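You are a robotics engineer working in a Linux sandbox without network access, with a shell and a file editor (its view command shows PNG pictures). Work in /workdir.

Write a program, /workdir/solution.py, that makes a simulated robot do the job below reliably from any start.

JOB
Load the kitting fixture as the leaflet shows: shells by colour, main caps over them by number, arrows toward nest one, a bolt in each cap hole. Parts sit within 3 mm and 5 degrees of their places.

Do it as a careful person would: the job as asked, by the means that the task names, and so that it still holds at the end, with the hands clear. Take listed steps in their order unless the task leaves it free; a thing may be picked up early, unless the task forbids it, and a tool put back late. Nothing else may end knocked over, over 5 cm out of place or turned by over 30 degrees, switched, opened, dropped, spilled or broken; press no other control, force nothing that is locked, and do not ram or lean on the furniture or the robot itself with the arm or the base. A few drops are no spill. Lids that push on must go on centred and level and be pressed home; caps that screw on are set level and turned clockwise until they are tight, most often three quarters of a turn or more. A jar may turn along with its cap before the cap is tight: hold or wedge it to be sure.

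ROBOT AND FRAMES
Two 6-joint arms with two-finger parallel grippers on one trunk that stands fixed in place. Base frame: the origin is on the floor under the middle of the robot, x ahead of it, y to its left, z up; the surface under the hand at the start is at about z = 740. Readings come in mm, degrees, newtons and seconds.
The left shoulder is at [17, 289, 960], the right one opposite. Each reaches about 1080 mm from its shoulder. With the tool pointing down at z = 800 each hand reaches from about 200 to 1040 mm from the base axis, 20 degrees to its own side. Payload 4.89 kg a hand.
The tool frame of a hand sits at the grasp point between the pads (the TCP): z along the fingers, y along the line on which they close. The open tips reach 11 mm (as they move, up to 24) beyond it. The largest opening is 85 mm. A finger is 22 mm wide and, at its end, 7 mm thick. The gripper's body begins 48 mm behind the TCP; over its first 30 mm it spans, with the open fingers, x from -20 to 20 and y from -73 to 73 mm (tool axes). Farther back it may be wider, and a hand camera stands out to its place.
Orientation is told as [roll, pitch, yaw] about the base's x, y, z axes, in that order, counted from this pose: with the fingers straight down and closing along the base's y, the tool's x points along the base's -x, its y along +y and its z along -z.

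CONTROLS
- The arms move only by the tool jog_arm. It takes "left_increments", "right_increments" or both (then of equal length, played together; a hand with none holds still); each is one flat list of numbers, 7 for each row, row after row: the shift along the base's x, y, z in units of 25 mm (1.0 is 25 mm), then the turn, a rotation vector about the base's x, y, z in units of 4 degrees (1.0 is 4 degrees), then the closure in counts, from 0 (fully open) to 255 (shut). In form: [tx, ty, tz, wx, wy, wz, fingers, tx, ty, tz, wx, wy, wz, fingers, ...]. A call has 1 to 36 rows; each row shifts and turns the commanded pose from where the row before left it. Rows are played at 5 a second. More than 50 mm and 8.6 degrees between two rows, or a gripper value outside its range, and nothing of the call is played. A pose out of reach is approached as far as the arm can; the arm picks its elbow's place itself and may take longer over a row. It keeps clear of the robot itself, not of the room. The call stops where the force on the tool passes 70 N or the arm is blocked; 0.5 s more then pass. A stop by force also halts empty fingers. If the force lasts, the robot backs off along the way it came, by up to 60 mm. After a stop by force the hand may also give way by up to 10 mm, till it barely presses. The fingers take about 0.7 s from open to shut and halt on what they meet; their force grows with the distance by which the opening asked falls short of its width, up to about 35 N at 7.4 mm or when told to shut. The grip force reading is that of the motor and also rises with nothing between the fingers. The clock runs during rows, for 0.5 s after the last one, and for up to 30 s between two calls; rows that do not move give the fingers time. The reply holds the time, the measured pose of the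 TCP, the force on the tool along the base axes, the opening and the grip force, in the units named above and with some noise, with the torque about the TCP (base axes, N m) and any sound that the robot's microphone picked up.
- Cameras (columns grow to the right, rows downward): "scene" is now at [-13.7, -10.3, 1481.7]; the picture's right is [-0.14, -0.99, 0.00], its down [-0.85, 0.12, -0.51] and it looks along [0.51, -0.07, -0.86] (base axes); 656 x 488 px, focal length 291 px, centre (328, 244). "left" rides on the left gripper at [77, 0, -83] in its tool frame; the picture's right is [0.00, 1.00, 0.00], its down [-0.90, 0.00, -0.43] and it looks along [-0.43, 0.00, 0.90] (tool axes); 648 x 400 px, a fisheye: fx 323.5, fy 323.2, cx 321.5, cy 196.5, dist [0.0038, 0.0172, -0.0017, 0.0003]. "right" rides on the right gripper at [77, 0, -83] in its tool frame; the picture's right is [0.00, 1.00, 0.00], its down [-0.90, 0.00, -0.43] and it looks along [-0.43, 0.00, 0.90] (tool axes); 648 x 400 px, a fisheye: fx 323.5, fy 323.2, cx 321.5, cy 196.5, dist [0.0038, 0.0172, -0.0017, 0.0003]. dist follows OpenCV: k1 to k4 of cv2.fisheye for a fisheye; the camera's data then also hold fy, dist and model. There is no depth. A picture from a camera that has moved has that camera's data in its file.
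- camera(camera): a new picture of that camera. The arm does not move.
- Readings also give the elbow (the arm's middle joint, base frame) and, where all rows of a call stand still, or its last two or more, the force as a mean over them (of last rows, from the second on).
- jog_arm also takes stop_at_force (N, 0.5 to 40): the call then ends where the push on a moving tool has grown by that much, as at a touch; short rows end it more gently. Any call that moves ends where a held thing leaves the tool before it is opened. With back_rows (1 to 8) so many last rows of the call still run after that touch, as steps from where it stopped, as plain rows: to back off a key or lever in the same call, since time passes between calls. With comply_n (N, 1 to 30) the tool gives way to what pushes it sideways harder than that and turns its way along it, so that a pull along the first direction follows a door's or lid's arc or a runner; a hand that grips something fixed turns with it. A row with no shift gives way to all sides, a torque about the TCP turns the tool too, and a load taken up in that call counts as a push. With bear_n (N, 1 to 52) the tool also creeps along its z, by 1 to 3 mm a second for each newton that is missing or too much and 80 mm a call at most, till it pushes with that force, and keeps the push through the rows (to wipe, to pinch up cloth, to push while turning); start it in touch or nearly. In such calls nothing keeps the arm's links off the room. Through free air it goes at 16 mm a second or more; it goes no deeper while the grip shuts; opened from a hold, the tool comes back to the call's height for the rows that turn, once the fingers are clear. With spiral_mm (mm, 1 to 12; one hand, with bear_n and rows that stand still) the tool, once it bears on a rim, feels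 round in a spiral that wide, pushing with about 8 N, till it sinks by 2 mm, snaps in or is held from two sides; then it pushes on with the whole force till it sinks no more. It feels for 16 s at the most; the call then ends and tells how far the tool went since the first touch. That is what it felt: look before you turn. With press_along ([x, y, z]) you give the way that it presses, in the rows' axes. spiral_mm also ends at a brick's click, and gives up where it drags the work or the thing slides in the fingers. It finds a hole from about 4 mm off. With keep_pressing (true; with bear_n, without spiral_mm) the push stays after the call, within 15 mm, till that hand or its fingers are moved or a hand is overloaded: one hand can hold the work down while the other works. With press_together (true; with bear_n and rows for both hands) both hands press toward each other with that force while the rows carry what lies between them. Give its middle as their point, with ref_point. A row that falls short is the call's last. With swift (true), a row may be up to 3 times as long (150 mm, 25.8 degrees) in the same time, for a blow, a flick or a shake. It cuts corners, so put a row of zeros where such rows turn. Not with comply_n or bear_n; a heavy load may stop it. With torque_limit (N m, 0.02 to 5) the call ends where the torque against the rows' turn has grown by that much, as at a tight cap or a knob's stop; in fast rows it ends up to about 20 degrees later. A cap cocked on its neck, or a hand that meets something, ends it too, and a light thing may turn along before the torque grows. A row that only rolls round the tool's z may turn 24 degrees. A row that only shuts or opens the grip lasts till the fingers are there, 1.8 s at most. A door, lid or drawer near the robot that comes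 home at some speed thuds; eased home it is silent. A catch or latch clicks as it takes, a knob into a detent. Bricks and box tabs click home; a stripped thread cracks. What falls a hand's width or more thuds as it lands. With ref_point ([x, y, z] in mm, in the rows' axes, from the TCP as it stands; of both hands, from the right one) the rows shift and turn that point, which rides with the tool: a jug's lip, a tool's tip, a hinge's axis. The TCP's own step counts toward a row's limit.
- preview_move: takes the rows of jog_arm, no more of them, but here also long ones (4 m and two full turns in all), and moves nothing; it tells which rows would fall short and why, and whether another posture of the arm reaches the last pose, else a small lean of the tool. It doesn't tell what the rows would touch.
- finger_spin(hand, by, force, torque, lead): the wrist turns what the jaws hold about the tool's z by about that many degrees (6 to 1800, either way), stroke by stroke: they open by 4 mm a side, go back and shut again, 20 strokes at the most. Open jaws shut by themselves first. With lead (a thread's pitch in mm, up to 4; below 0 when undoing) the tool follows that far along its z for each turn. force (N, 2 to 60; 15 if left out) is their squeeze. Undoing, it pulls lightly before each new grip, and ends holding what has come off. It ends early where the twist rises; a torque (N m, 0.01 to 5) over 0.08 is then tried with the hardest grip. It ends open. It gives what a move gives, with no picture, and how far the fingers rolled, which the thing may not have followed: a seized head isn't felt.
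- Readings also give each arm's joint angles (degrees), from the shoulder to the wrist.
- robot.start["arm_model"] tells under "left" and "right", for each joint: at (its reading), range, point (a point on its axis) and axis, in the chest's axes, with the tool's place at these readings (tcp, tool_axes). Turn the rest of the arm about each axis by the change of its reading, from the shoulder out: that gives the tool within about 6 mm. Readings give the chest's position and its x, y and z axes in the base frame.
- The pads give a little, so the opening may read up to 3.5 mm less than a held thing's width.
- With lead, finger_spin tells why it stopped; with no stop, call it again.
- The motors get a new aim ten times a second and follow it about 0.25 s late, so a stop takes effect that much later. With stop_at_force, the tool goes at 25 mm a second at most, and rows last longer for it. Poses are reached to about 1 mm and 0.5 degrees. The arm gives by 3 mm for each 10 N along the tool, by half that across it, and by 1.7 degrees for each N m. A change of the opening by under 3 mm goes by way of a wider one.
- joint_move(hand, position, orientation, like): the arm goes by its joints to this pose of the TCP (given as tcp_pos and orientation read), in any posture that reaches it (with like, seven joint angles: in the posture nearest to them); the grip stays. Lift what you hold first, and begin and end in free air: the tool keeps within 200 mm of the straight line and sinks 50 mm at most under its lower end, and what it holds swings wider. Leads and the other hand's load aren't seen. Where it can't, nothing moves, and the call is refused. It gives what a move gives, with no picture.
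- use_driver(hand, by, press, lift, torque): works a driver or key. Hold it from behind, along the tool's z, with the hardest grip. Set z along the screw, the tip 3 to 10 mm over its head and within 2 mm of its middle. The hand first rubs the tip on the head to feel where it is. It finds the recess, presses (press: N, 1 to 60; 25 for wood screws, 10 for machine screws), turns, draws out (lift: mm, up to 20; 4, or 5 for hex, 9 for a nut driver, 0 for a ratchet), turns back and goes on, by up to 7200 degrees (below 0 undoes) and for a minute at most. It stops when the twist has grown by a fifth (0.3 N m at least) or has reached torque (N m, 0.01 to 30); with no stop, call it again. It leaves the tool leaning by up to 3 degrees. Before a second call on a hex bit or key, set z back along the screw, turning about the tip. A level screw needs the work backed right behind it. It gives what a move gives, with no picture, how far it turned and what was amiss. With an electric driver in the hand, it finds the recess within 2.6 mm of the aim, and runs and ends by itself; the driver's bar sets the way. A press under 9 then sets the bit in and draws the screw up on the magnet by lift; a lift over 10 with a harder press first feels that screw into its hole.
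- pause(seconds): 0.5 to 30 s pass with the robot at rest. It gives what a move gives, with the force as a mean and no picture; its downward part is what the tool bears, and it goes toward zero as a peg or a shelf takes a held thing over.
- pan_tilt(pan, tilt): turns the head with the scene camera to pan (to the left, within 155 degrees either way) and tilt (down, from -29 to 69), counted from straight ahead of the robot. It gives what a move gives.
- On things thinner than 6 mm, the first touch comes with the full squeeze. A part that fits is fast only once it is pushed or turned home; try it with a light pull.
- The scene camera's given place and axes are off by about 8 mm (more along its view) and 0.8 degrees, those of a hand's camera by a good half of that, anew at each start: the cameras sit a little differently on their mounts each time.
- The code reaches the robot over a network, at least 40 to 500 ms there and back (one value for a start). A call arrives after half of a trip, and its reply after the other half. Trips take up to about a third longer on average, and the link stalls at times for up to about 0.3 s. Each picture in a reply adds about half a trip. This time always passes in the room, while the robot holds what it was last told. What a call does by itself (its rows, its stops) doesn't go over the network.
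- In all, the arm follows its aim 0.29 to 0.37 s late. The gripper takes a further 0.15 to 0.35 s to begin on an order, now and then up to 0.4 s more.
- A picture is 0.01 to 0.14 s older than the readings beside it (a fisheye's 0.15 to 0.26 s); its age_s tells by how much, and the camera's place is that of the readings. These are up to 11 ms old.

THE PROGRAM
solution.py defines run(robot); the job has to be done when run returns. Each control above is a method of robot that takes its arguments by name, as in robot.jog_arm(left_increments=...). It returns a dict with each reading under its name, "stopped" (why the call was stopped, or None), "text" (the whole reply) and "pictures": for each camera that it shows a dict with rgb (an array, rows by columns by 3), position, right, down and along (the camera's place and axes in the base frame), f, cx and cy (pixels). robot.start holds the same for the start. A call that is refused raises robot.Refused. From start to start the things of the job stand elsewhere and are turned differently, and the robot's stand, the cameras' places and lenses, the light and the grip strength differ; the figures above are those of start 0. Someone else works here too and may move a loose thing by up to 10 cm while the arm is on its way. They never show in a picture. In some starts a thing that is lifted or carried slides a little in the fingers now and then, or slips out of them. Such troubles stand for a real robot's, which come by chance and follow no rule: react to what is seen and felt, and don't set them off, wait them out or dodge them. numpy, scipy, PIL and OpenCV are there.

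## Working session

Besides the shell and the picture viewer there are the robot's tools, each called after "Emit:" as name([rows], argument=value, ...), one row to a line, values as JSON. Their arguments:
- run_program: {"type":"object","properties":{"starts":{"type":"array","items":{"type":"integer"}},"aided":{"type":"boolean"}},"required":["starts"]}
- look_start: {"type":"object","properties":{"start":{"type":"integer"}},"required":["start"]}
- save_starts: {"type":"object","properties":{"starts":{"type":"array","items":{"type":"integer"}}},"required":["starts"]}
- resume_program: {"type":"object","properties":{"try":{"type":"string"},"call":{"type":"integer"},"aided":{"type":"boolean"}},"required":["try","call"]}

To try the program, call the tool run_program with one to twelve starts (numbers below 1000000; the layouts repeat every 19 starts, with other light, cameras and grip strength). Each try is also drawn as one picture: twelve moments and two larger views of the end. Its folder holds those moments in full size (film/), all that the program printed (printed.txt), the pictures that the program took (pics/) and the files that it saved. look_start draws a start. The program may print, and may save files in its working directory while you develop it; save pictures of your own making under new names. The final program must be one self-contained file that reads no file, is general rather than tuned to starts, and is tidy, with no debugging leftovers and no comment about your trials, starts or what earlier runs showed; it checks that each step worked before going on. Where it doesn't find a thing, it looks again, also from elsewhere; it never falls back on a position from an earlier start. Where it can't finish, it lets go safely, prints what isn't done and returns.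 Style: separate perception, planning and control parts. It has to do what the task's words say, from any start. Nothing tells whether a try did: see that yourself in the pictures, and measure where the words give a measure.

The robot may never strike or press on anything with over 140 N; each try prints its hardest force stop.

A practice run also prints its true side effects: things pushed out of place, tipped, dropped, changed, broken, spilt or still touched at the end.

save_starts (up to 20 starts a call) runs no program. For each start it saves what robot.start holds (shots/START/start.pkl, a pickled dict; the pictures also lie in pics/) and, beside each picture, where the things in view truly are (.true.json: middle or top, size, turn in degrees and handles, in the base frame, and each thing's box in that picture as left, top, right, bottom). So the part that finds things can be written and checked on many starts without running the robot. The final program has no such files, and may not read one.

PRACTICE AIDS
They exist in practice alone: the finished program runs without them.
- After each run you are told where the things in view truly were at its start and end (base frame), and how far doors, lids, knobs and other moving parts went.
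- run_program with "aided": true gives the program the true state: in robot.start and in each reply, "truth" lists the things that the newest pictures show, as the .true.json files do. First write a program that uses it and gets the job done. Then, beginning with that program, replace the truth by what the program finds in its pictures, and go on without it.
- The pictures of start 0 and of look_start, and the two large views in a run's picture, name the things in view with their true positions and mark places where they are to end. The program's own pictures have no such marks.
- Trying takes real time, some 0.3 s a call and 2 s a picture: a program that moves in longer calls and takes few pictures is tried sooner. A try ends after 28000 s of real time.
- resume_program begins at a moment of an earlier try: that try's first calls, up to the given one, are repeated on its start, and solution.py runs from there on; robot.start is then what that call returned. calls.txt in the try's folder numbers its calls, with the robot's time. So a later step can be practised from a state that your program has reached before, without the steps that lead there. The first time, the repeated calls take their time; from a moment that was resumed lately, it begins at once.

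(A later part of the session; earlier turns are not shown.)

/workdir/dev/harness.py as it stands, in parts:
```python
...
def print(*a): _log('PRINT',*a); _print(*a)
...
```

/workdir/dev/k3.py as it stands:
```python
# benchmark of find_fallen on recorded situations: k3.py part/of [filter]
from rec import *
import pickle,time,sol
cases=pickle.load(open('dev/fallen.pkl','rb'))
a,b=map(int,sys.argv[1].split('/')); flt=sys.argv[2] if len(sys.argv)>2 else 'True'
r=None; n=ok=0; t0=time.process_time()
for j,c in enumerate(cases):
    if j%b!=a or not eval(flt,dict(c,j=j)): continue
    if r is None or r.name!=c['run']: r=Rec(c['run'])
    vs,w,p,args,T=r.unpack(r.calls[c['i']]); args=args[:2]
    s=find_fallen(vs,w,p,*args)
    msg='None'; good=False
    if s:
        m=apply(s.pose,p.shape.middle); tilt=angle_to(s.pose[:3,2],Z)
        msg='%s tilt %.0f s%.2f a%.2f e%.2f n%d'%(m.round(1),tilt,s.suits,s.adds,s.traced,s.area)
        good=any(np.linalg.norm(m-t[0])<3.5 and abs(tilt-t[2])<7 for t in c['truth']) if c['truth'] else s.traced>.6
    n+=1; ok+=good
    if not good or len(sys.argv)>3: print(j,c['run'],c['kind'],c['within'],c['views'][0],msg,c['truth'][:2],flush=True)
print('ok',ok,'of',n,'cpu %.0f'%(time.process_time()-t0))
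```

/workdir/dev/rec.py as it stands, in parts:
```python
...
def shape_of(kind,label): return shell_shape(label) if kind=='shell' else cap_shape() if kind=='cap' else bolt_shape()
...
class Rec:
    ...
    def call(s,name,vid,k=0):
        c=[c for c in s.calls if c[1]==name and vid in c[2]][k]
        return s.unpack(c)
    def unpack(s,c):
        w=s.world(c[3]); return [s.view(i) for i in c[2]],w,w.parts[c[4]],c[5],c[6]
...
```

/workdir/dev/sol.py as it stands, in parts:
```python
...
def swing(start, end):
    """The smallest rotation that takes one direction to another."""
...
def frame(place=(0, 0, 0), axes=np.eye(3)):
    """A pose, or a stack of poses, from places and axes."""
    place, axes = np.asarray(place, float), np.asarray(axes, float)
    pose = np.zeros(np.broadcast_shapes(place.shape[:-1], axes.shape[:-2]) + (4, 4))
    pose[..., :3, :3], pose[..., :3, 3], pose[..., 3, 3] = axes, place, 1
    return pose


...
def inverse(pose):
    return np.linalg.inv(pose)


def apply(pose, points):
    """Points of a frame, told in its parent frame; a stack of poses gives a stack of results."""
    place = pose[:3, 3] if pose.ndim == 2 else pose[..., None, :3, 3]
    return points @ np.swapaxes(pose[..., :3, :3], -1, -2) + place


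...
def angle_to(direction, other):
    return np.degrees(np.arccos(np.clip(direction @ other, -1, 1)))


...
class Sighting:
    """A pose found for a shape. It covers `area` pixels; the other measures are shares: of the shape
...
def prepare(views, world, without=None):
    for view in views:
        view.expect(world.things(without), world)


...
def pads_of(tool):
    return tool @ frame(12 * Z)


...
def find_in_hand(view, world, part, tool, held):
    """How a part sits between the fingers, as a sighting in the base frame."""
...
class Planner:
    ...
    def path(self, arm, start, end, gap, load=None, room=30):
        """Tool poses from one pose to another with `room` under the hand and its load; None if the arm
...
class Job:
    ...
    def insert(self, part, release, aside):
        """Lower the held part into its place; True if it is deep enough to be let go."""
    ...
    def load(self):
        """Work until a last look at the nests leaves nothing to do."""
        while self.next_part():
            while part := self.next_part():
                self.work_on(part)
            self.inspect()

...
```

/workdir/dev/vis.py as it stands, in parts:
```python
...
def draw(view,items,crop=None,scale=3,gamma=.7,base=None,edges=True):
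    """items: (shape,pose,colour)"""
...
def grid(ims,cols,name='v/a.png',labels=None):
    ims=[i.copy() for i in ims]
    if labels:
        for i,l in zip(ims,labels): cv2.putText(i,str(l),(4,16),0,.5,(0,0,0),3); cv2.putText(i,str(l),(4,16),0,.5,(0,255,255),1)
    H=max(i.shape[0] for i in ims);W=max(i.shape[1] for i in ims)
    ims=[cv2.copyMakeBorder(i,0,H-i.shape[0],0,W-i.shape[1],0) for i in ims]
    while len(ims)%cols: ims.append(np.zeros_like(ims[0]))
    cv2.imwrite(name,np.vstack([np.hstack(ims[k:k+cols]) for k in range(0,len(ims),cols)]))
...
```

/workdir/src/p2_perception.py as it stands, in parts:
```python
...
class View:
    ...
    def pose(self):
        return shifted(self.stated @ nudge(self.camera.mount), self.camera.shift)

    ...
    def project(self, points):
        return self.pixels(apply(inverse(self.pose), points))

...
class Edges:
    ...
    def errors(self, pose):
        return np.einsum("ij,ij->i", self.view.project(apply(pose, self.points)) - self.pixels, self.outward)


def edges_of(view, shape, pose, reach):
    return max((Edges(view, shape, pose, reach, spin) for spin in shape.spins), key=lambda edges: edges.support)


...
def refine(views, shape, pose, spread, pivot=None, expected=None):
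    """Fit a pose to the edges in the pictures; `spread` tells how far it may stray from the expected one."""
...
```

```bash
cd /workdir; export OMP_NUM_THREADS=1 OPENBLAS_NUM_THREADS=1; cp dev/sol.py /tmp/sol_a.py; (python dev/k3.py 0/1 'within<300' > /tmp/kfull.txt 2>&1 &) ; ls runs | tr '\n' ' '; cat dev/k2.py; cat > dev/h8.py <<'EOF'
# benchmark of find_in_hand against truth: h8.py part/of kind [runs prefix]
from rec import *
import time,os,sol
a,b=map(int,sys.argv[1].split('/')); kind=sys.argv[2]; step=int(sys.argv[3]) if len(sys.argv)>3 else 1
runs=sorted(d for d in os.listdir('runs') if d[:3] in('014','015') and os.path.exists(f'runs/{d}/rec.pkl'))
out=[]; n=0
for run in runs[a::b]:
    try: r=Rec(run)
    except Exception: continue
    for i,c in enumerate(r.calls):
        if c[1]!='find_in_hand' or c[3]['parts'][c[4]][0]!=kind: continue
        tr=r.views[c[2][0]][5]
        if not tr: continue
        sh=shape_of(kind,0 if kind=='shell' else None)
        old=c[6]; m=apply(old,sh.middle); cand=[t for t in tr if kind in t['name'] and np.linalg.norm(m-t['centre'])<35]
        if not cand: continue
        t=min(cand,key=lambda t:np.linalg.norm(m-t['centre']))
        def err(T): return np.r_[apply(T,sh.middle)-t['centre'],angle_to(T[:3,2],Z)-t['tilt']]
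        e0=err(old); n+=1
        if n%step and np.linalg.norm(e0[:3])<2 and abs(e0[3])<2.5: continue
        vs,w,p,args,T=r.unpack(c); t0=time.process_time()
        s=find_in_hand(vs[0],w,p,*args); e1=err(s.pose)
        out.append((run,c[2][0],e0,e1,s.suits,s.adds,s.traced,s.area,time.process_time()-t0))
        if max(np.linalg.norm(e0[:3]),np.linalg.norm(e1[:3]))>2.2 or max(abs(e0[3]),abs(e1[3]))>3:
            ax=(inverse(args[0])@s.pose)[:3,2]
            print(run,c[2][0],'old',e0.round(1),'new',e1.round(1),'s%.2f a%.2f e%.2f n%d sh%.2f'%(s.suits,s.adds,s.traced,s.area,s.shown),'axis',ax.round(2),'BAD' if np.linalg.norm(e1[:3])>2.2 or abs(e1[3])>3 else '',flush=True)
E0=np.array([o[2] for o in out]); E1=np.array([o[3] for o in out])
print(len(out),'median abs old',np.median(abs(E0),0),'new',np.median(abs(E1),0),'bad old',(np.linalg.norm(E0[:,:3],axis=1)>2.2).sum(),'new',(np.linalg.norm(E1[:,:3],axis=1)>2.2).sum(),'traced pct',np.percentile([o[6] for o in out],(2,10,50)),'cpu',np.mean([o[8] for o in out]))
EOF
timeout 550 python dev/h8.py 0/1 bolt 3
```

```text
002_start0 003_start0 004_start0 005_start0 006_start0 007_start0 008_start0 009_start1 009_start2 009_start3 009_start4 009_start5 009_start6 010_start0 011_start0 011_start3 011_start5 012_start0 012_start3 012_start5 013_start0 013_start3 013_start5 014_start1 014_start2 014_start4 014_start6 014_start7 014_start8 015_start10 015_start11 015_start12 015_start13 015_start14 015_start15 015_start16 015_start17 015_start18 015_start19 015_start22 015_start9 # list distinct recorded fallen situations
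from rec import *
import glob,os,pickle
out=[]
for d in sorted(glob.glob('runs/01[2345]_start*')):
    name=os.path.basename(d)
    if not os.path.exists(d+'/rec.pkl'): continue
    try: r=Rec(name)
    except Exception as e: continue
    seen={}
    for i,c in enumerate(r.calls):
        if c[1]!='find_fallen' or not c[2]: continue
        k,l,_=c[3]['parts'][c[4]]; near,within=c[5][:2]
        tr=[t for v in c[2] for t in (r.views[v][5] or []) if k in t['name']]
        known=[apply(T,shape_of(kk,ll if kk=='shell' else None).middle) for kk,ll,T in c[3]['parts'] if kk==k and T is not None]
        tr=[t for t in tr if all(np.linalg.norm(q-t['centre'])>6 for q in known) and np.linalg.norm((np.array(t['centre'])-near)[:2])<within]
        key=(k,)+tuple(np.round(np.array(tr[0]['centre'])/6)) if tr else (k,c[4],'?')
        key=key+(within,); seen[key]=seen.get(key,0)+1
        if seen[key]>1: continue
        t={tuple(t['centre']):t for t in tr}
        out.append(dict(run=name,i=i,kind=k,views=c[2],within=within,truth=[(t['centre'],t['yaw'],t['tilt']) for t in t.values()]))
pickle.dump(out,open('dev/fallen.pkl','wb'))
from collections import Counter
print(Counter((o['kind'],o['within'],len(o['truth'])>0) for o in out))
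014_start4 120 old [-1.5 -0.1  1.7  0.5] new [-1.5 -0.1  1.6  0.5] s0.96 a0.34 e0.64 n5114 sh1.00 axis [ 0.02  0.01 -1.  ] BAD
014_start7 178 old [ -1.1   0.6  -4.1 -10.2] new [ -1.1   0.6  -4.3 -10.4] s0.95 a0.53 e0.81 n5898 sh0.89 axis [-0.9   0.01 -0.43] BAD
014_start7 179 old [ -3.    0.4  -4.8 -16. ] new [ -3.    0.4  -4.8 -15.9] s0.99 a0.59 e0.84 n5748 sh0.89 axis [-0.87  0.01 -0.5 ] BAD
014_start7 180 old [ -3.1   1.   -7.  -15.4] new [ -3.1   1.   -6.9 -15.5] s1.00 a0.60 e0.79 n5588 sh0.88 axis [-0.9   0.   -0.43] BAD
014_start7 181 old [ -2.2   0.5  -7.3 -14.9] new [ -2.1   0.5  -7.2 -14.5] s0.99 a0.60 e0.75 n5666 sh0.89 axis [-0.91  0.   -0.42] BAD
014_start7 182 old [ -1.3   0.6  -7.3 -15.3] new [ -1.3   0.6  -7.3 -15.3] s0.99 a0.60 e0.77 n5638 sh0.89 axis [-0.91  0.   -0.42] BAD
014_start7 183 old [ -1.6   0.3  -5.6 -11. ] new [ -2.3   0.3  -7.5 -15.6] s0.99 a0.61 e0.76 n5616 sh0.89 axis [-0.91  0.   -0.42] BAD
014_start7 184 old [-0.7  0.6 -6.6 -8.1] new [-0.6  0.6 -5.8 -7.1] s0.99 a0.61 e0.72 n5779 sh0.89 axis [-0.99  0.01 -0.16] BAD
014_start7 185 old [ 1.7  0.  -6.6 -7.5] new [ 1.7  0.1 -6.8 -8.2] s1.00 a0.60 e0.71 n5681 sh0.90 axis [-0.98  0.01 -0.18] BAD
014_start7 186 old [ 1.9  0.4 -3.5 -4.2] new [ 2.6  0.4 -8.8 -9.6] s1.00 a0.61 e0.69 n5520 sh0.90 axis [-0.99  0.01 -0.16] BAD
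014_start7 187 old [ 3.  1. -5. -5.] new [ 3.2  1.  -6.  -6.2] s0.99 a0.61 e0.72 n5772 sh0.90 axis [-0.99  0.01 -0.11] BAD
014_start8 98 old [ 2.1 -0.3 -0.5 -3.6] new [-2.2 -1.6  0.1 -8. ] s0.93 a-0.07 e0.85 n3969 sh0.79 axis [-0.62 -0.02 -0.78] BAD
014_start8 99 old [ 1.1 -0.2 -0.9 -3. ] new [ 1.2 -0.2 -1.  -2.9] s0.94 a-0.06 e0.83 n4042 sh0.82 axis [-0.68 -0.02 -0.73] 
014_start8 100 old [ 0.3 -0.7 -2.5  1.8] new [ 2.2 -0.2  2.5 -3.4] s0.97 a-0.03 e0.76 n3665 sh0.75 axis [-0.67 -0.01 -0.74] BAD
014_start8 101 old [ 8.2  1.5  0.1 -6.1] new [ -0.3  -0.4  -1.7 -11.7] s0.93 a-0.07 e0.78 n3903 sh0.81 axis [-0.6  -0.01 -0.8 ] BAD
015_start10 339 old [ 0.4 -0.2 -2.  -2.5] new [-0.  -0.2 -1.3 -3.1] s0.96 a0.58 e0.85 n3725 sh0.88 axis [ 0.02  1.   -0.01] BAD
015_start10 340 old [ 0.2  0.6 -2.  -2.5] new [-0.   0.6 -1.6 -3. ] s0.97 a0.58 e0.86 n3797 sh0.88 axis [ 0.02  1.   -0.01] BAD
015_start10 344 old [ 6.3 -0.1 -2.4 -0.2] new [ 3.1 -0.2 -1.  -0.9] s0.96 a0.39 e0.84 n4604 sh1.00 axis [-0.68  0.   -0.74] BAD
015_start10 345 old [ 8.1 -0.  -2.1  0.7] new [ 8.  -0.  -2.1  0.6] s0.98 a0.24 e0.89 n4275 sh1.00 axis [-0.71  0.01 -0.71] BAD
015_start10 346 old [ 8.3 -0.4 -2.2  0.2] new [ 8.2 -0.4 -2.2  0.2] s0.98 a0.21 e0.90 n4271 sh1.00 axis [-0.71  0.   -0.7 ] BAD
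015_start10 347 old [ 8.1  0.4 -1.7  0.2] new [ 8.   0.4 -1.7  0.1] s0.98 a0.23 e0.89 n4274 sh1.00 axis [-0.71  0.01 -0.7 ] BAD
015_start10 348 old [ 6.8  0.3 -1.6  0.4] new [ 6.8  0.3 -1.6  0.4] s0.98 a0.23 e0.87 n4311 sh1.00 axis [-0.72  0.01 -0.7 ] BAD
015_start10 349 old [ 5.5  0.7 -1.3  1.3] new [ 7.   0.8 -1.7  0.4] s0.98 a0.21 e0.87 n4337 sh1.00 axis [-0.71  0.01 -0.7 ] BAD
015_start10 350 old [ 4.   0.6 -0.3 -1.5] new [ 4.1  0.6 -0.3 -1.4] s0.96 a0.21 e0.87 n4563 sh1.00 axis [-0.7   0.   -0.71] BAD
015_start10 351 old [ 4.3 -0.1 -0.6 -1.8] new [ 4.3 -0.1 -0.6 -1.8] s0.96 a0.21 e0.87 n4572 sh1.00 axis [-0.7   0.   -0.71] BAD
015_start10 352 old [ 3.9  0.8 -0.1 -1.5] new [ 3.9  0.8 -0.1 -1.6] s0.96 a0.21 e0.86 n4579 sh1.00 axis [-0.71  0.   -0.71] BAD
015_start10 353 old [ 3.8  0.2 -0.8 -1.7] new [ 3.8  0.2 -0.8 -1.7] s0.96 a0.21 e0.86 n4565 sh1.00 axis [-0.71  0.   -0.71] BAD
015_start10 354 old [ 3.9  0.2 -0.4 -2.2] new [ 3.9  0.2 -0.4 -2.2] s0.96 a0.21 e0.86 n4601 sh1.00 axis [-0.72  0.   -0.7 ] BAD
015_start10 355 old [ 3.2  0.4 -0.4 -0.9] new [ 3.3  0.4 -0.5 -1. ] s0.96 a0.19 e0.85 n4674 sh1.00 axis [-0.7   0.   -0.71] BAD
015_start10 369 old [ 2.7 -0.1 -1.5 -1.8] new [ 2.7 -0.1 -1.5 -1.9] s0.97 a0.65 e0.87 n4467 sh1.00 axis [-0.71 -0.01 -0.7 ] BAD
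015_start10 370 old [ 5.6  0.2 -1.  -1.6] new [ 5.5  0.2 -0.9 -1.7] s0.97 a0.23 e0.89 n4393 sh1.00 axis [-0.72 -0.01 -0.7 ] BAD
015_start10 371 old [ 5.5  0.4 -0.7 -1.7] new [ 5.4  0.4 -0.7 -1.7] s0.97 a0.22 e0.89 n4404 sh1.00 axis [-0.72 -0.01 -0.69] BAD
015_start10 372 old [ 5.6  0.1 -0.9 -1.8] new [ 5.6  0.1 -0.9 -1.7] s0.97 a0.22 e0.88 n4411 sh1.00 axis [-0.72 -0.01 -0.69] BAD
015_start10 373 old [ 5.8 -0.3 -0.4 -0.6] new [ 5.5 -0.3 -0.3 -0.7] s0.97 a0.21 e0.87 n4373 sh1.00 axis [-0.74 -0.01 -0.67] BAD
015_start10 374 old [ 5.   0.2 -0.1 -0.6] new [ 5.1  0.2 -0.1 -0.7] s0.97 a0.20 e0.88 n4393 sh1.00 axis [-0.73 -0.01 -0.68] BAD
015_start10 379 old [ 1.   0.  -2.1 -0.5] new [ 1.   0.  -2.  -0.5] s0.98 a0.55 e0.73 n4843 sh1.00 axis [ 0.01 -0.01 -1.  ] BAD
015_start10 384 old [ 1.1  0.6 -2.  -0.5] new [ 1.   0.7 -1.8 -0.6] s0.96 a0.48 e0.75 n4716 sh1.00 axis [ 0.02 -0.01 -1.  ] 
015_start10 389 old [ 0.3 -0.  -2.5 -0.7] new [ 0.3 -0.  -2.4 -0.7] s0.97 a0.39 e0.68 n4712 sh1.00 axis [ 0.02  0.01 -1.  ] BAD
015_start11 189 old [ 9.2  5.6 14.2 16.3] new [0.9 0.2 0.3 0.3] s0.96 a0.60 e0.74 n4268 sh0.99 axis [ 0.02  0.14 -0.99] 
015_start11 190 old [ 23.8  -8.3  -7.2 -30.5] new [ 29.6 -11.9   5.6 -13.5] s0.96 a0.44 e0.56 n3853 sh0.99 axis [ 0.7   0.02 -0.72] BAD
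015_start11 240 old [ 1.7  0.7 -2.1  0.6] new [-1.8 -0.3  3.  -3.6] s0.82 a0.38 e0.81 n4724 sh0.94 axis [ 0.04 -0.99 -0.13] BAD
015_start11 245 old [ 4.1 -0.6 -3.   3.3] new [ 1.   0.6 -0.1 -1.9] s0.83 a0.16 e0.83 n4721 sh0.99 axis [-0.71 -0.01 -0.7 ] 
015_start11 246 old [1.5 0.8 0.3 2.1] new [2.2 0.8 0.3 1.2] s0.95 a-0.05 e0.83 n4536 sh0.98 axis [-0.73 -0.01 -0.68] BAD
015_start13 236 old [ 13.3   7.8   7.2 -15.4] new [ 1.  -0.7 -0.8 -2.2] s0.99 a0.60 e0.65 n5338 sh1.00 axis [-0.37  0.23 -0.9 ] 
015_start13 237 old [ 28.2   9.7   5.  -29.7] new [  8.1   2.6   9.  -25.5] s0.76 a0.08 e0.55 n6795 sh1.00 axis [-0.1   0.2  -0.98] BAD
015_start13 249 old [ -0.8  -1.3  -3.6 -10.1] new [ -1.4  -2.3  -4.4 -15.5] s0.87 a0.51 e0.79 n7287 sh1.00 axis [-0.96 -0.02 -0.27] BAD
015_start13 250 old [ -3.3   0.   -4.2 -14.7] new [ -3.4  -0.   -4.1 -15.4] s0.98 a0.62 e0.82 n7253 sh1.00 axis [-0.96 -0.01 -0.27] BAD
015_start13 254 old [ -1.7  -0.7 -13.3  -8.4] new [-2.6 -0.7  1.7 -4.3] s0.97 a0.33 e0.71 n4721 sh0.94 axis [-0.65  0.   -0.76] BAD
015_start13 263 old [-0.9 -1.7 -4.  -9. ] new [-0.6 -1.3 -2.1 -4.6] s0.95 a0.61 e0.80 n7216 sh1.00 axis [-1.   -0.02 -0.09] BAD
015_start13 272 old [ 2.6  0.2 -1.1  1.9] new [-0.8 -0.1  1.9 -2.7] s0.90 a0.52 e0.78 n4462 sh0.98 axis [-0.65  0.03 -0.76] 
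015_start13 298 old [-0.1 -1.7  3.2 -5.8] new [-0.3  1.7 -0.4  4.1] s0.97 a0.46 e0.79 n5258 sh0.91 axis [-0.77  0.01 -0.64] BAD
015_start13 299 old [9.6 2.3 1.8 0.3] new [-1.9 -1.4  0.3 -5.2] s0.96 a-0.04 e0.79 n5283 sh0.92 axis [-0.66  0.01 -0.75] BAD
015_start13 300 old [  9.8   2.5   1.  -11.9] new [  9.4   2.3   1.  -11.9] s0.99 a-0.01 e0.73 n4617 sh0.91 axis [-0.56  0.01 -0.83] BAD
015_start13 301 old [  7.    1.9   1.6 -11.2] new [-1.7 -0.6  1.5 -3.7] s0.97 a-0.03 e0.71 n5912 sh0.90 axis [-0.43  0.02 -0.9 ] BAD
015_start13 302 old [  5.6   1.8   1.6 -10.8] new [  5.5   1.8   1.6 -10.7] s0.98 a-0.02 e0.77 n4806 sh0.91 axis [-0.57  0.01 -0.82] BAD
015_start13 303 old [  4.1   1.6   1.6 -10.7] new [  3.9   1.5   1.6 -10.7] s0.98 a-0.02 e0.77 n4897 sh0.91 axis [-0.57  0.01 -0.82] BAD
015_start13 304 old [ 3.   1.   1.9 -9. ] new [ 2.9  1.   1.9 -8.8] s0.98 a-0.02 e0.77 n4990 sh0.91 axis [-0.59  0.01 -0.81] BAD
015_start13 305 old [ 0.3 -0.   1.  -8.4] new [1.2 0.2 1.  2. ] s0.96 a-0.04 e0.81 n5288 sh0.92 axis [-0.74  0.01 -0.67] 
015_start13 307 old [ 8.   2.4  2.9 10.7] new [ 0.4 -0.1  1.  -1.7] s0.96 a-0.04 e0.70 n5329 sh0.93 axis [-0.74  0.01 -0.67] 
015_start13 308 old [  6.4   1.7   1.1 -10.7] new [  6.5   1.7   1.1 -10.7] s0.98 a-0.02 e0.76 n4757 sh0.91 axis [-0.57  0.01 -0.82] BAD
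015_start13 309 old [  6.    2.    1.1 -10.8] new [  6.    2.    1.1 -10.7] s0.98 a-0.02 e0.73 n4807 sh0.91 axis [-0.57  0.01 -0.82] BAD
015_start13 310 old [  5.8   1.4   1.6 -10.8] new [  5.8   1.4   1.6 -10.8] s0.98 a-0.02 e0.74 n4791 sh0.91 axis [-0.57  0.01 -0.82] BAD
015_start13 311 old [  4.9   0.5   2.  -10.5] new [  4.8   0.5   2.  -10.4] s0.98 a-0.02 e0.75 n4896 sh0.91 axis [-0.58  0.01 -0.82] BAD
015_start13 312 old [ 3.2  0.1  1.  -9.9] new [ 3.   0.   1.1 -9.9] s0.98 a-0.02 e0.76 n4957 sh0.91 axis [-0.58  0.01 -0.82] BAD
015_start13 326 old [ 3.3 -0.6 -1.8  0.5] new [ 2.5 -0.7 -1.3  0. ] s0.97 a0.34 e0.84 n4701 sh0.98 axis [-0.72  0.   -0.7 ] BAD
015_start13 327 old [ 3.  -1.  -0.2 -0.4] new [ 3.  -1.  -0.2 -0.4] s0.94 a-0.06 e0.82 n4660 sh0.98 axis [-0.72  0.   -0.69] BAD
015_start13 328 old [ 3.2 -0.9 -0.3  0.4] new [ 3.2 -0.9 -0.3  0.4] s0.94 a-0.06 e0.84 n4701 sh0.98 axis [-0.72  0.   -0.69] BAD
015_start13 329 old [ 3.6 -0.6 -0.6  0.3] new [ 3.6 -0.6 -0.6  0.3] s0.94 a-0.06 e0.85 n4667 sh0.98 axis [-0.72 -0.   -0.69] BAD
015_start13 330 old [ 3.1 -0.9 -0.3  0. ] new [ 3.1 -0.9 -0.3  0.1] s0.94 a-0.06 e0.84 n4686 sh0.98 axis [-0.72 -0.   -0.69] BAD
015_start13 331 old [ 3.4 -0.9 -0.8  0.2] new [ 3.4 -0.9 -0.8  0.2] s0.94 a-0.06 e0.84 n4632 sh0.98 axis [-0.73 -0.   -0.69] BAD
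015_start13 332 old [ 4.8 -0.8 -1.1 -0.5] new [ 4.9 -0.8 -1.1 -0.5] s0.95 a-0.05 e0.85 n4550 sh0.98 axis [-0.72 -0.   -0.7 ] BAD
015_start13 333 old [ 4.2 -0.6 -1.3 -0.5] new [ 4.2 -0.6 -1.3 -0.5] s0.94 a-0.06 e0.83 n4594 sh0.98 axis [-0.71  0.   -0.7 ] BAD
015_start13 334 old [ 4.1 -0.6 -1.3  0.3] new [ 4.1 -0.6 -1.3  0.3] s0.94 a-0.06 e0.84 n4581 sh0.98 axis [-0.72  0.   -0.7 ] BAD
015_start13 335 old [ 4.4 -0.4 -0.9 -0.8] new [ 4.4 -0.4 -0.9 -0.8] s0.94 a-0.06 e0.83 n4594 sh0.98 axis [-0.72 -0.   -0.7 ] BAD
015_start13 336 old [ 4.3 -0.5 -0.6  0.4] new [ 4.2 -0.5 -0.6  0.3] s0.94 a-0.06 e0.80 n4611 sh0.98 axis [-0.72  0.   -0.7 ] BAD
015_start13 337 old [ 3.9 -0.5 -1.3 -1. ] new [ 3.9 -0.5 -1.3 -0.9] s0.95 a-0.05 e0.84 n4566 sh0.98 axis [-0.72 -0.   -0.69] BAD
015_start13 351 old [ 3.5  0.  -2.4  1.3] new [-1.1 -0.6 -0.3 -1.7] s0.93 a0.32 e0.75 n5152 sh1.00 axis [-0.63 -0.02 -0.77] 
015_start13 352 old [ 4.7 -0.6 -0.8 -0.8] new [ 4.7 -0.6 -0.8 -0.8] s0.95 a-0.05 e0.84 n4594 sh1.00 axis [-0.7  -0.02 -0.72] BAD
015_start13 353 old [ 5.7  0.1 -1.1 -0.7] new [ 5.7  0.1 -1.1 -0.7] s0.95 a-0.04 e0.86 n4559 sh1.00 axis [-0.7  -0.02 -0.71] BAD
015_start13 354 old [ 5.7 -0.6 -1.6 -0.7] new [ 5.7 -0.6 -1.6 -0.7] s0.96 a-0.04 e0.86 n4538 sh1.00 axis [-0.7  -0.02 -0.71] BAD
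015_start13 355 old [ 5.  -0.8 -1.4 -0.6] new [ 4.9 -0.8 -1.4 -0.6] s0.95 a-0.05 e0.81 n4586 sh0.99 axis [-0.7  -0.01 -0.71] BAD
015_start13 356 old [ 4.8 -1.2 -1.6 -0.5] new [ 4.8 -1.2 -1.6 -0.5] s0.95 a-0.05 e0.77 n4607 sh0.99 axis [-0.7  -0.01 -0.72] BAD
015_start13 357 old [ 4.5 -0.6 -1.2 -0.8] new [ 4.4 -0.6 -1.1 -0.9] s0.95 a-0.05 e0.83 n4628 sh1.00 axis [-0.7  -0.01 -0.72] BAD
015_start13 358 old [ 4.6 -0.8 -0.9 -0.8] new [ 4.6 -0.9 -0.9 -0.8] s0.95 a-0.05 e0.81 n4611 sh0.99 axis [-0.7  -0.01 -0.72] BAD
015_start13 359 old [ 4.5 -0.7 -1.4 -0.6] new [ 5.  -0.8 -1.5 -0.2] s0.95 a-0.05 e0.82 n4593 sh0.99 axis [-0.71  0.   -0.71] BAD
015_start13 360 old [ 5.  -0.3 -1.  -0.8] new [ 5.  -0.3 -0.9 -0.8] s0.95 a-0.05 e0.79 n4625 sh1.00 axis [-0.7   0.   -0.71] BAD
015_start13 361 old [ 5.1 -1.  -1.3 -0.6] new [ 5.  -1.  -1.3 -0.6] s0.95 a-0.05 e0.84 n4591 sh1.00 axis [-0.71  0.01 -0.71] BAD
015_start13 362 old [ 5.  -0.8 -1.5 -0.6] new [ 5.  -0.8 -1.5 -0.6] s0.95 a-0.04 e0.79 n4596 sh1.00 axis [-0.71  0.01 -0.71] BAD
015_start13 376 old [ 4.6  0.4 -2.6 -0.1] new [ 1.7 -0.3 -0.8 -0.1] s0.94 a0.29 e0.82 n4647 sh0.98 axis [-0.7   0.04 -0.71] 
015_start13 377 old [ 5.3 -0.7 -1.4 -0.2] new [ 4.9 -0.7 -1.3 -0.1] s0.95 a-0.05 e0.84 n4428 sh0.98 axis [-0.72  0.04 -0.69] BAD
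015_start13 378 old [ 4.2 -0.8 -0.7 -0.7] new [ 4.5 -0.8 -0.7 -0.7] s0.94 a-0.06 e0.86 n4437 sh0.98 axis [-0.72  0.04 -0.69] BAD
015_start13 379 old [ 4.3 -0.4 -0.8 -0.8] new [ 4.2 -0.4 -0.8 -0.8] s0.94 a-0.06 e0.86 n4459 sh0.98 axis [-0.72  0.04 -0.69] BAD
015_start13 380 old [ 3.6 -0.2 -0.5  0.1] new [ 3.7 -0.1 -0.5  0.2] s0.94 a-0.06 e0.83 n4506 sh0.98 axis [-0.72  0.03 -0.69] BAD
015_start13 381 old [ 3.2 -0.1 -0.7 -1. ] new [ 3.1 -0.1 -0.7 -0.9] s0.94 a-0.06 e0.86 n4498 sh0.99 axis [-0.72  0.03 -0.69] BAD
015_start13 386 old [ 3.  -0.4  1.  -1.9] new [ 1.9 -0.7  0.8 -2.1] s0.98 a0.40 e0.61 n5722 sh1.00 axis [ 0.02  0.02 -1.  ] 
015_start13 387 old [ 2.5 -0.8  0.5 -4.5] new [ 0.1 -0.9  0.2 -0.4] s0.98 a0.38 e0.67 n5765 sh1.00 axis [-0.05  0.03 -1.  ] 
015_start16 407 old [ 0.4 -0.  -1.5 -3. ] new [ 0.4  0.1 -1.9 -3.3] s0.99 a0.61 e0.70 n7104 sh0.89 axis [-1.    0.   -0.04] BAD
015_start16 408 old [ 0.6 -0.7 -1.9 -2.9] new [ 0.7 -0.9 -2.2 -3.3] s0.97 a0.59 e0.79 n7093 sh0.89 axis [-1.   -0.   -0.05] BAD
015_start9 295 old [-2.7  2.8  4.6  1.7] new [ 1.7  5.4  8.3 11. ] s0.95 a0.14 e0.59 n4415 sh0.97 axis [ 0.71 -0.14 -0.69] BAD
015_start9 296 old [ 3.7 -0.3  3.2  1.5] new [5.2 1.1 4.1 1.7] s0.99 a0.18 e0.73 n4524 sh0.99 axis [ 0.75 -0.05 -0.66] BAD
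015_start9 297 old [ 4.8 -1.7  3.  -5.5] new [-6.5 10.8  5.6 19.4] s1.00 a0.35 e0.49 n4539 sh0.98 axis [ 0.39  0.1  -0.92] BAD
015_start9 298 old [ 5.6 -1.9  2.1 -7.6] new [-0.7 11.4  7.3 15. ] s0.99 a0.33 e0.55 n4532 sh0.99 axis [ 0.44 -0.04 -0.9 ] BAD
165 median abs old [1.75 0.53 0.94 0.77] new [1.38 0.52 0.89 0.79] bad old 94 new 85 traced pct [0.56 0.66 0.76] cpu 0.47323847683030273
```

```bash
cd /workdir; export OMP_NUM_THREADS=1; cat dev/vis.py; cat > dev/mh.py <<'EOF'
# in-hand overlays, zoomed on the middle of the picture
from rec import *
R={}; ims=[]; L=[]
for a0 in sys.argv[1:]:
    run,a=a0.split('/'); r=R.setdefault(run,None) or Rec(run if '_' in run else '015_start'+run); R[run]=r
    vs,w,p,args,T=r.call('find_in_hand',int(a)); s=find_in_hand(vs[0],w,p,*args); T=s.pose; v=vs[0]
    ims.append(vis.draw(v,[],None,2,gamma=.55)[30:730,500:780]); L.append(a0)
    ims.append(vis.draw(v,[(p.shape,T,(0,0,255))],None,2,gamma=.55)[30:730,500:780]); L.append(a0)
    print(a0,'held',np.r_[(inverse(args[0])@T@frame(82*Z))[:3,3],(inverse(args[0])@T)[:3,2]],'gap',v.gap,'tool z',args[0][:3,2],'mid',apply(T,p.shape.middle),[(t['centre'],t['tilt'],t['yaw']) for t in v.truth or [] if 'bolt' in t['name'] and np.linalg.norm(apply(T,p.shape.middle)-t['centre'])<40])
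vis.grid(ims,6,labels=L)
EOF
python dev/mh.py 10/344 10/346 13/354
```

```text
import numpy as np, cv2, sol as S
def draw(view,items,crop=None,scale=3,gamma=.7,base=None,edges=True):
    """items: (shape,pose,colour)"""
    im=(255*(view.rgb/255)**gamma).astype(np.uint8)[:,:,::-1] if base is None else base
    if crop is not None:
        uv=view.project(S.apply(items[0][1],items[0][0].middle)); W,H=crop
        M=np.float32([[scale,0,W/2-uv[0]*scale],[0,scale,H/2-uv[1]*scale]])
    else:
        W,H=int(view.width*scale),int(view.height*scale); M=np.float32([[scale,0,(scale-1)/2],[0,scale,(scale-1)/2]])
    out=cv2.warpAffine(np.ascontiguousarray(im),M,(W,H),flags=cv2.INTER_CUBIC)
    for sh,T,col in items:
        e=S.edges_of(view,sh,T,2)
        if not len(e.points): continue
        uv=view.project(S.apply(T,e.points))@M[:,:2].T+M[:,2]
        for p in uv: cv2.circle(out,(int(p[0]*16),int(p[1]*16)),10,col,-1,cv2.LINE_AA,4)
    return out
def grid(ims,cols,name='v/a.png',labels=None):
    ims=[i.copy() for i in ims]
    if labels:
        for i,l in zip(ims,labels): cv2.putText(i,str(l),(4,16),0,.5,(0,0,0),3); cv2.putText(i,str(l),(4,16),0,.5,(0,255,255),1)
    H=max(i.shape[0] for i in ims);W=max(i.shape[1] for i in ims)
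    ims=[cv2.copyMakeBorder(i,0,H-i.shape[0],0,W-i.shape[1],0) for i in ims]
    while len(ims)%cols: ims.append(np.zeros_like(ims[0]))
    cv2.imwrite(name,np.vstack([np.hstack(ims[k:k+cols]) for k in range(0,len(ims),cols)]))
PAL=np.array([(0,0,255),(0,200,0),(255,0,0),(0,255,255),(0,0,0),(255,255,255),(120,190,230),(0,0,0),(90,90,90),(200,100,200),(110,150,110)],float)
def classes(view):
    s=view.suits[:11].copy(); s[S.TINTED]=0; s[S.METAL]*=.6; s[S.GREY]*=.9; s[S.WHITE]*=.9
    return PAL[s.argmax(0)].astype(np.uint8)
def unexpl(view):
    im=(255*(view.rgb/255)**.7)[:,:,::-1]; u=(1-view.explained)[...,None]/.7
    return (im*(1-.7*u)+np.array([255,0,255])*.7*u).astype(np.uint8)
10/344 held [-2.74  0.65 22.98 -0.68  0.   -0.74] gap 20.5 tool z [ 0.66 -0.06 -0.75] mid [573.12 429.83 802.05] [([570.0, 430.0, 803.0], 10, 96.0)]
10/346 held [-5.43  0.85 28.24 -0.71  0.   -0.7 ] gap 20.5 tool z [ 0.71  0.   -0.7 ] mid [581.21 285.6  884.77] [([573.0, 286.0, 887.0], 0, 91.0)]
13/354 held [-3.02 -0.17 33.74 -0.7  -0.02 -0.71] gap 16.6 tool z [ 0.7  -0.02 -0.72] mid [ 578.73 -237.57  884.4 ] [([573.0, -237.0, 886.0], 1, -88.0)]
```

View /workdir/v/a.png

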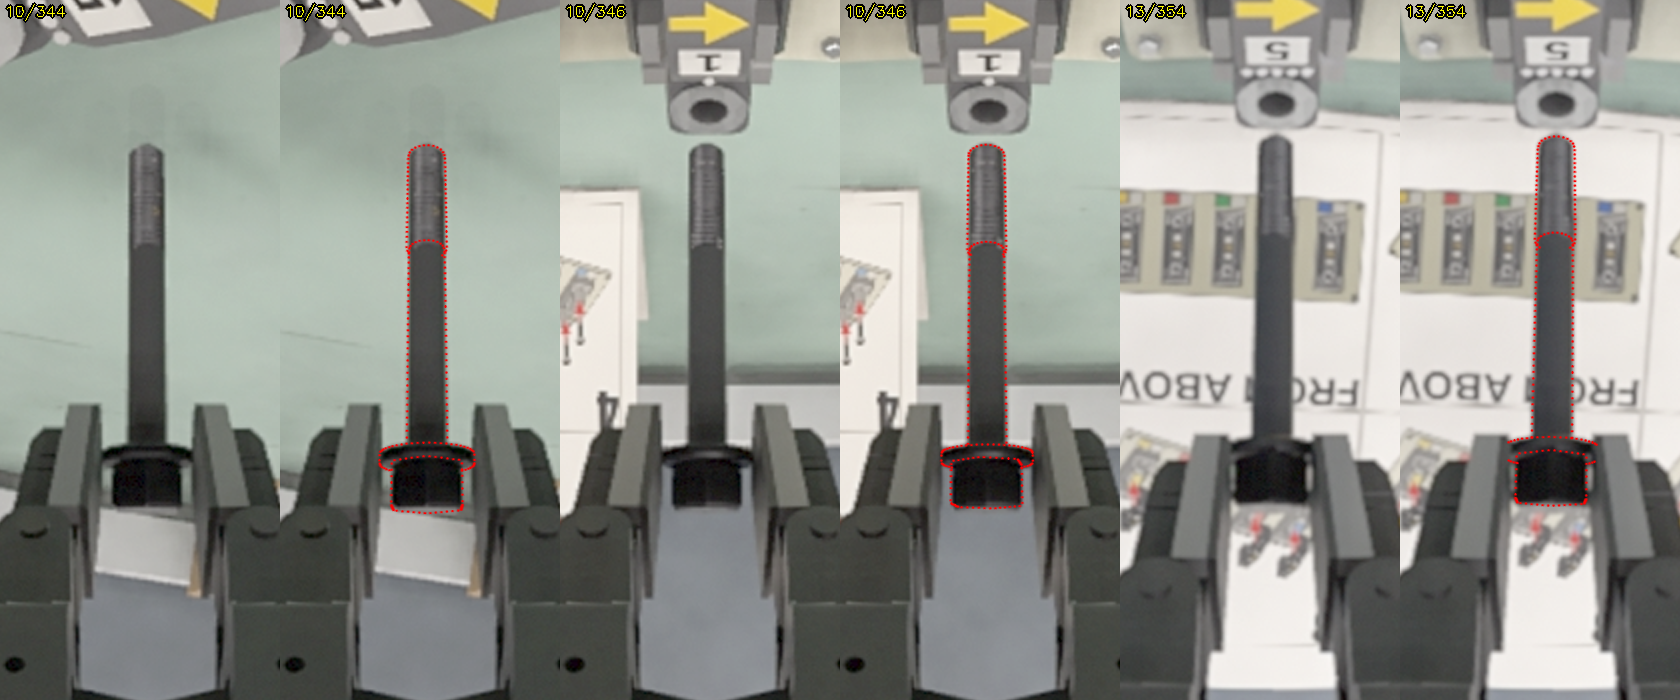

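```bash
cd /workdir; export OMP_NUM_THREADS=1; cat > /tmp/a.py <<'EOF'
import sys; sys.path.insert(0,'dev')
from rec import *
ims=[]
for run,a in (('015_start10',346),('015_start10',354),('015_start13',354)):
    r=Rec(run); vs,w,p,args,T=r.call('find_in_hand',a); v=vs[0]; prepare(vs,w,p)
    t=[t for t in v.truth if 'bolt' in t['name'] and np.linalg.norm(apply(T,p.shape.middle)-t['centre'])<40][0]; print(t)
    T2=frame(np.array(t['centre'])-46.5*Z,swing(T[:3,2],Z)@T[:3,:3])
    print('flange in tool',apply(inverse(args[0])@T2,82*Z), 'cam',v.pose[:3,3],v.camera.mount,v.camera.shift)
    for P in (T,T2):
        s=Sighting(vs,p.shape,P); print(s.suits,s.adds,s.traced,s.area,v.project(apply(P,np.outer((0,30,81,92.5),Z))).ravel())
        ims.append(vis.draw(v,[(p.shape,P,(0,0,255))],None,3,gamma=.55)[180:850,830:1100])
vis.grid(ims,6)
EOF
python /tmp/a.py; cat /tmp/kfull.txt | tail -n 1
```

```text
{'name': 'flange bolt', 'centre': [573.0, 286.0, 887.0], 'size': [21.0, 21.0, 93.0], 'yaw': 91.0, 'tilt': 0, 'foot_top_z': [840.0, 933.0]}
flange in tool [-1.17  1.19 20.74] cam [438.93 284.7  945.84] [-1.03  4.6  -9.39 -0.57  0.3  -0.31] [ 0.01 -0.58  1.93]
0.9793698421641459 0.21433943463811278 0.8957876271579641 4267.185607554487 [322.68  91.49 322.84 139.57 323.11 241.32 323.17 266.87]
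0.9126396591400237 0.1199725701172073 0.6152173336802782 4763.4872790947975 [323.66  85.63 323.84 135.46 324.07 242.9  324.1  270.1 ]
{'name': 'flange bolt', 'centre': [576.0, 287.0, 886.0], 'size': [21.0, 21.0, 93.0], 'yaw': 91.0, 'tilt': 3, 'foot_top_z': [839.0, 933.0]}
flange in tool [ 0.02  0.3  19.67] cam [443.89 286.52 946.2 ] [-1.03  4.6  -9.39 -0.57  0.3  -0.31] [ 0.01 -0.58  1.93]
0.9595251670145065 0.20671215753494152 0.863943006416525 4601.126820963612 [322.86  86.98 322.93 136.45 323.01 242.29 323.01 268.97]
0.9233467009624994 0.16099122189109927 0.7398395378317758 4874.617179180576 [322.8   83.82 322.68 133.46 322.37 241.39 322.28 268.89]
{'name': 'flange bolt', 'centre': [573.0, -237.0, 886.0], 'size': [21.0, 21.0, 93.0], 'yaw': -88.0, 'tilt': 1, 'foot_top_z': [839.0, 932.0]}
flange in tool [ 0.07  0.47 28.48] cam [ 442.33 -237.28  949.18] [-0.94  1.32  2.05 -0.27 -0.22  0.05] [-0.24 -0.02 -0.27]
0.9559964454088928 -0.043783201494392056 0.8577581673540109 4537.170849004027 [327.68  87.63 327.03 135.34 325.4  238.57 324.93 264.94]
0.9032597497254465 -0.09653680111428002 0.5862675127904061 4914.232870249278 [328.43  83.34 328.09 132.12 327.04 239.29 326.7  266.88]
41 014_start7 bolt 260 161 [531.2 259.2 764.3] tilt 107 s0.99 a0.32 e0.46 n100 [([492.0, 49.0, 820.0], 41.0, 0)]
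```

View /workdir/v/a.png

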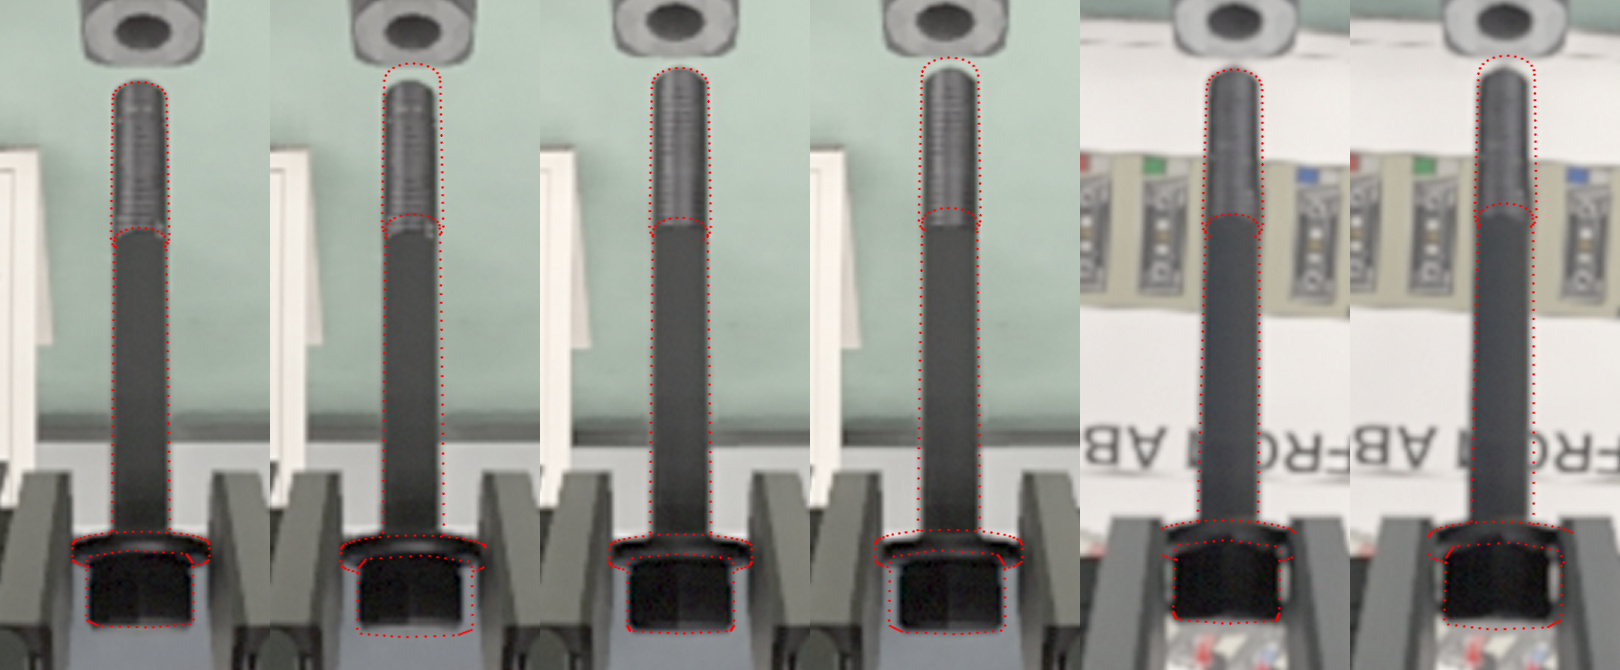

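```bash
cd /workdir; export OMP_NUM_THREADS=1; cat > dev/h9.py <<'EOF'
# cache in-hand bolt cases with truth (few per grasp)
from rec import *
import os
out=[]
for run in sorted(d for d in os.listdir('runs') if d[:3] in('014','015') and os.path.exists(f'runs/{d}/rec.pkl')):
    try: r=Rec(run)
    except Exception: continue
    held0=None; k=0; last=None
    for i,c in enumerate(r.calls):
        if c[1]!='find_in_hand': last=None; continue
        kind=c[3]['parts'][c[4]][0]; tr=r.views[c[2][0]][5]
        if not tr: continue
        sh=shape_of(kind,0 if kind=='shell' else None); m=apply(c[6],sh.middle)
        cand=[t for t in tr if kind in t['name'] and np.linalg.norm(m-t['centre'])<35]
        if not cand: continue
        t=min(cand,key=lambda t:np.linalg.norm(m-t['centre']))
        out.append(dict(run=run,i=i,view=c[2][0],kind=kind,part=c[4],truth=t,tool=c[5][0],held=c[5][1],est=c[6]))
pickle.dump(out,open('dev/inhand.pkl','wb')); print(len(out))
EOF
python dev/h9.py; cat > /tmp/a.py <<'EOF'
import sys; sys.path.insert(0,'dev')
from rec import *
cases=[c for c in pickle.load(open('dev/inhand.pkl','rb')) if c['kind']=='bolt' and c['truth']['tilt']<=1]
from collections import defaultdict
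G=defaultdict(list); r=None; cnt=defaultdict(int)
for c in cases:
    ax=(inverse(c['tool'])@c['est'])[:3,2]; typ='side' if ax[0]<-.5 else 'std' if abs(ax[0])<.15 else None
    cnt[c['run'],typ]+=1
    if not typ or cnt[c['run'],typ]>8: continue
    if r is None or r.name!=c['run']: r=Rec(c['run'])
    vs,w,p,args,T=r.unpack(r.calls[c['i']]); v=vs[0]; prepare(vs,w,p)
    P=frame(np.array(c['truth']['centre'])-46.5*Z,swing(T[:3,2],Z)@T[:3,:3])
    P=refine(vs,p.shape,P,np.array([.01,2,.01,.5,.01,.01]),pads_of(args[0]))
    e=edges_of(v,p.shape,P,6); err=-e.errors(P)*np.linalg.norm(apply(P,e.points)-v.pose[:3,3],axis=1)/323
    z=e.points[:,2]; rad=np.linalg.norm(e.points[:,:2],axis=1)
    for name,m in dict(tip=z<.6,thread=(z>1)&(z<29),thtop=abs(z-30)<.1,shank=(z>31)&(z<80),flb=(abs(z-80.9)<.1)&(rad>9),flside=(z>81)&(z<83.1),flt=(abs(z-83.2)<.1)&(rad>9),head=(z>84)&(z<92),top=z>92.4).items():
        m=m&(e.weights>.1)
        if m.sum()>1: G[typ,name,c['run'][:3]+c['run'][9:]].append(np.mean(np.sort(err[m])[m.sum()//6:m.sum()-m.sum()//6]))
for typ in('side','std'):
  for name in('tip','thread','thtop','shank','flb','flside','flt','head','top'):
    print(typ,name,np.array([np.median(v) for k,v in G.items() if k[:2]==(typ,name)]).round(1))
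EOF
python /tmp/a.py; tail -n 1 /tmp/kfull.txt
```

```text
601
side tip [-0.4 -0.6 -1.4]
side thread [-0.4 -0.3 -0.4]
side thtop [-0.3 -0.3 -0.2]
side shank [-0.1  0.   0. ]
side flb [ 0.1 -0.2 -0.3]
side flside [0.1]
side flt [-0.8 -2. ]
side head [-0.6  1.3 -0.6]
side top [-0.9  0.1 -0.1]
std tip [-0.6 -0.5 -0.3 -0.  -0.8 -0.4 -0.2 -0.7 -0.4 -0.5 -0.2 -0.3]
std thread [-0.2 -0.2 -0.2 -0.2 -0.2 -0.2 -0.2 -0.3 -0.2 -0.3 -0.2 -0.1]
std thtop [ 0.1  0.1  0.2  0.3  0.1  0.1  0.3 -0.   0.2  0.   0.2  0.2]
std shank [ 0.1 -0.   0.   0.   0.   0.1 -0.  -0.  -0.  -0.1 -0.   0. ]
std flb [-0.2 -0.2 -0.3 -0.1 -0.4 -0.3 -0.2 -0.5 -0.1 -0.2 -0.2  0.1]
std flside [ 0.4  0.2  0.2  0.  -0.1  0.2 -0.4 -0.1 -0.   0.  -0.2 -0.3]
std flt [ 0.   0.2  0.  -0.1  0.1  0.  -0.5 -0.  -0.1 -0.1 -0.2 -0.2]
std head [0.3 0.3 0.6 0.4 0.5 0.5 0.3 0.4 0.4 0.3 0.4 0.4]
std top [ 0.3  0.2  0.3  0.   0.4  0.3 -0.5  0.5 -0.   0.3  0.1 -0. ]
64 015_start10 shell 260 49 [ 557.3 -179.4  750.9] tilt 157 s0.87 a0.29 e0.46 n2523 []
```

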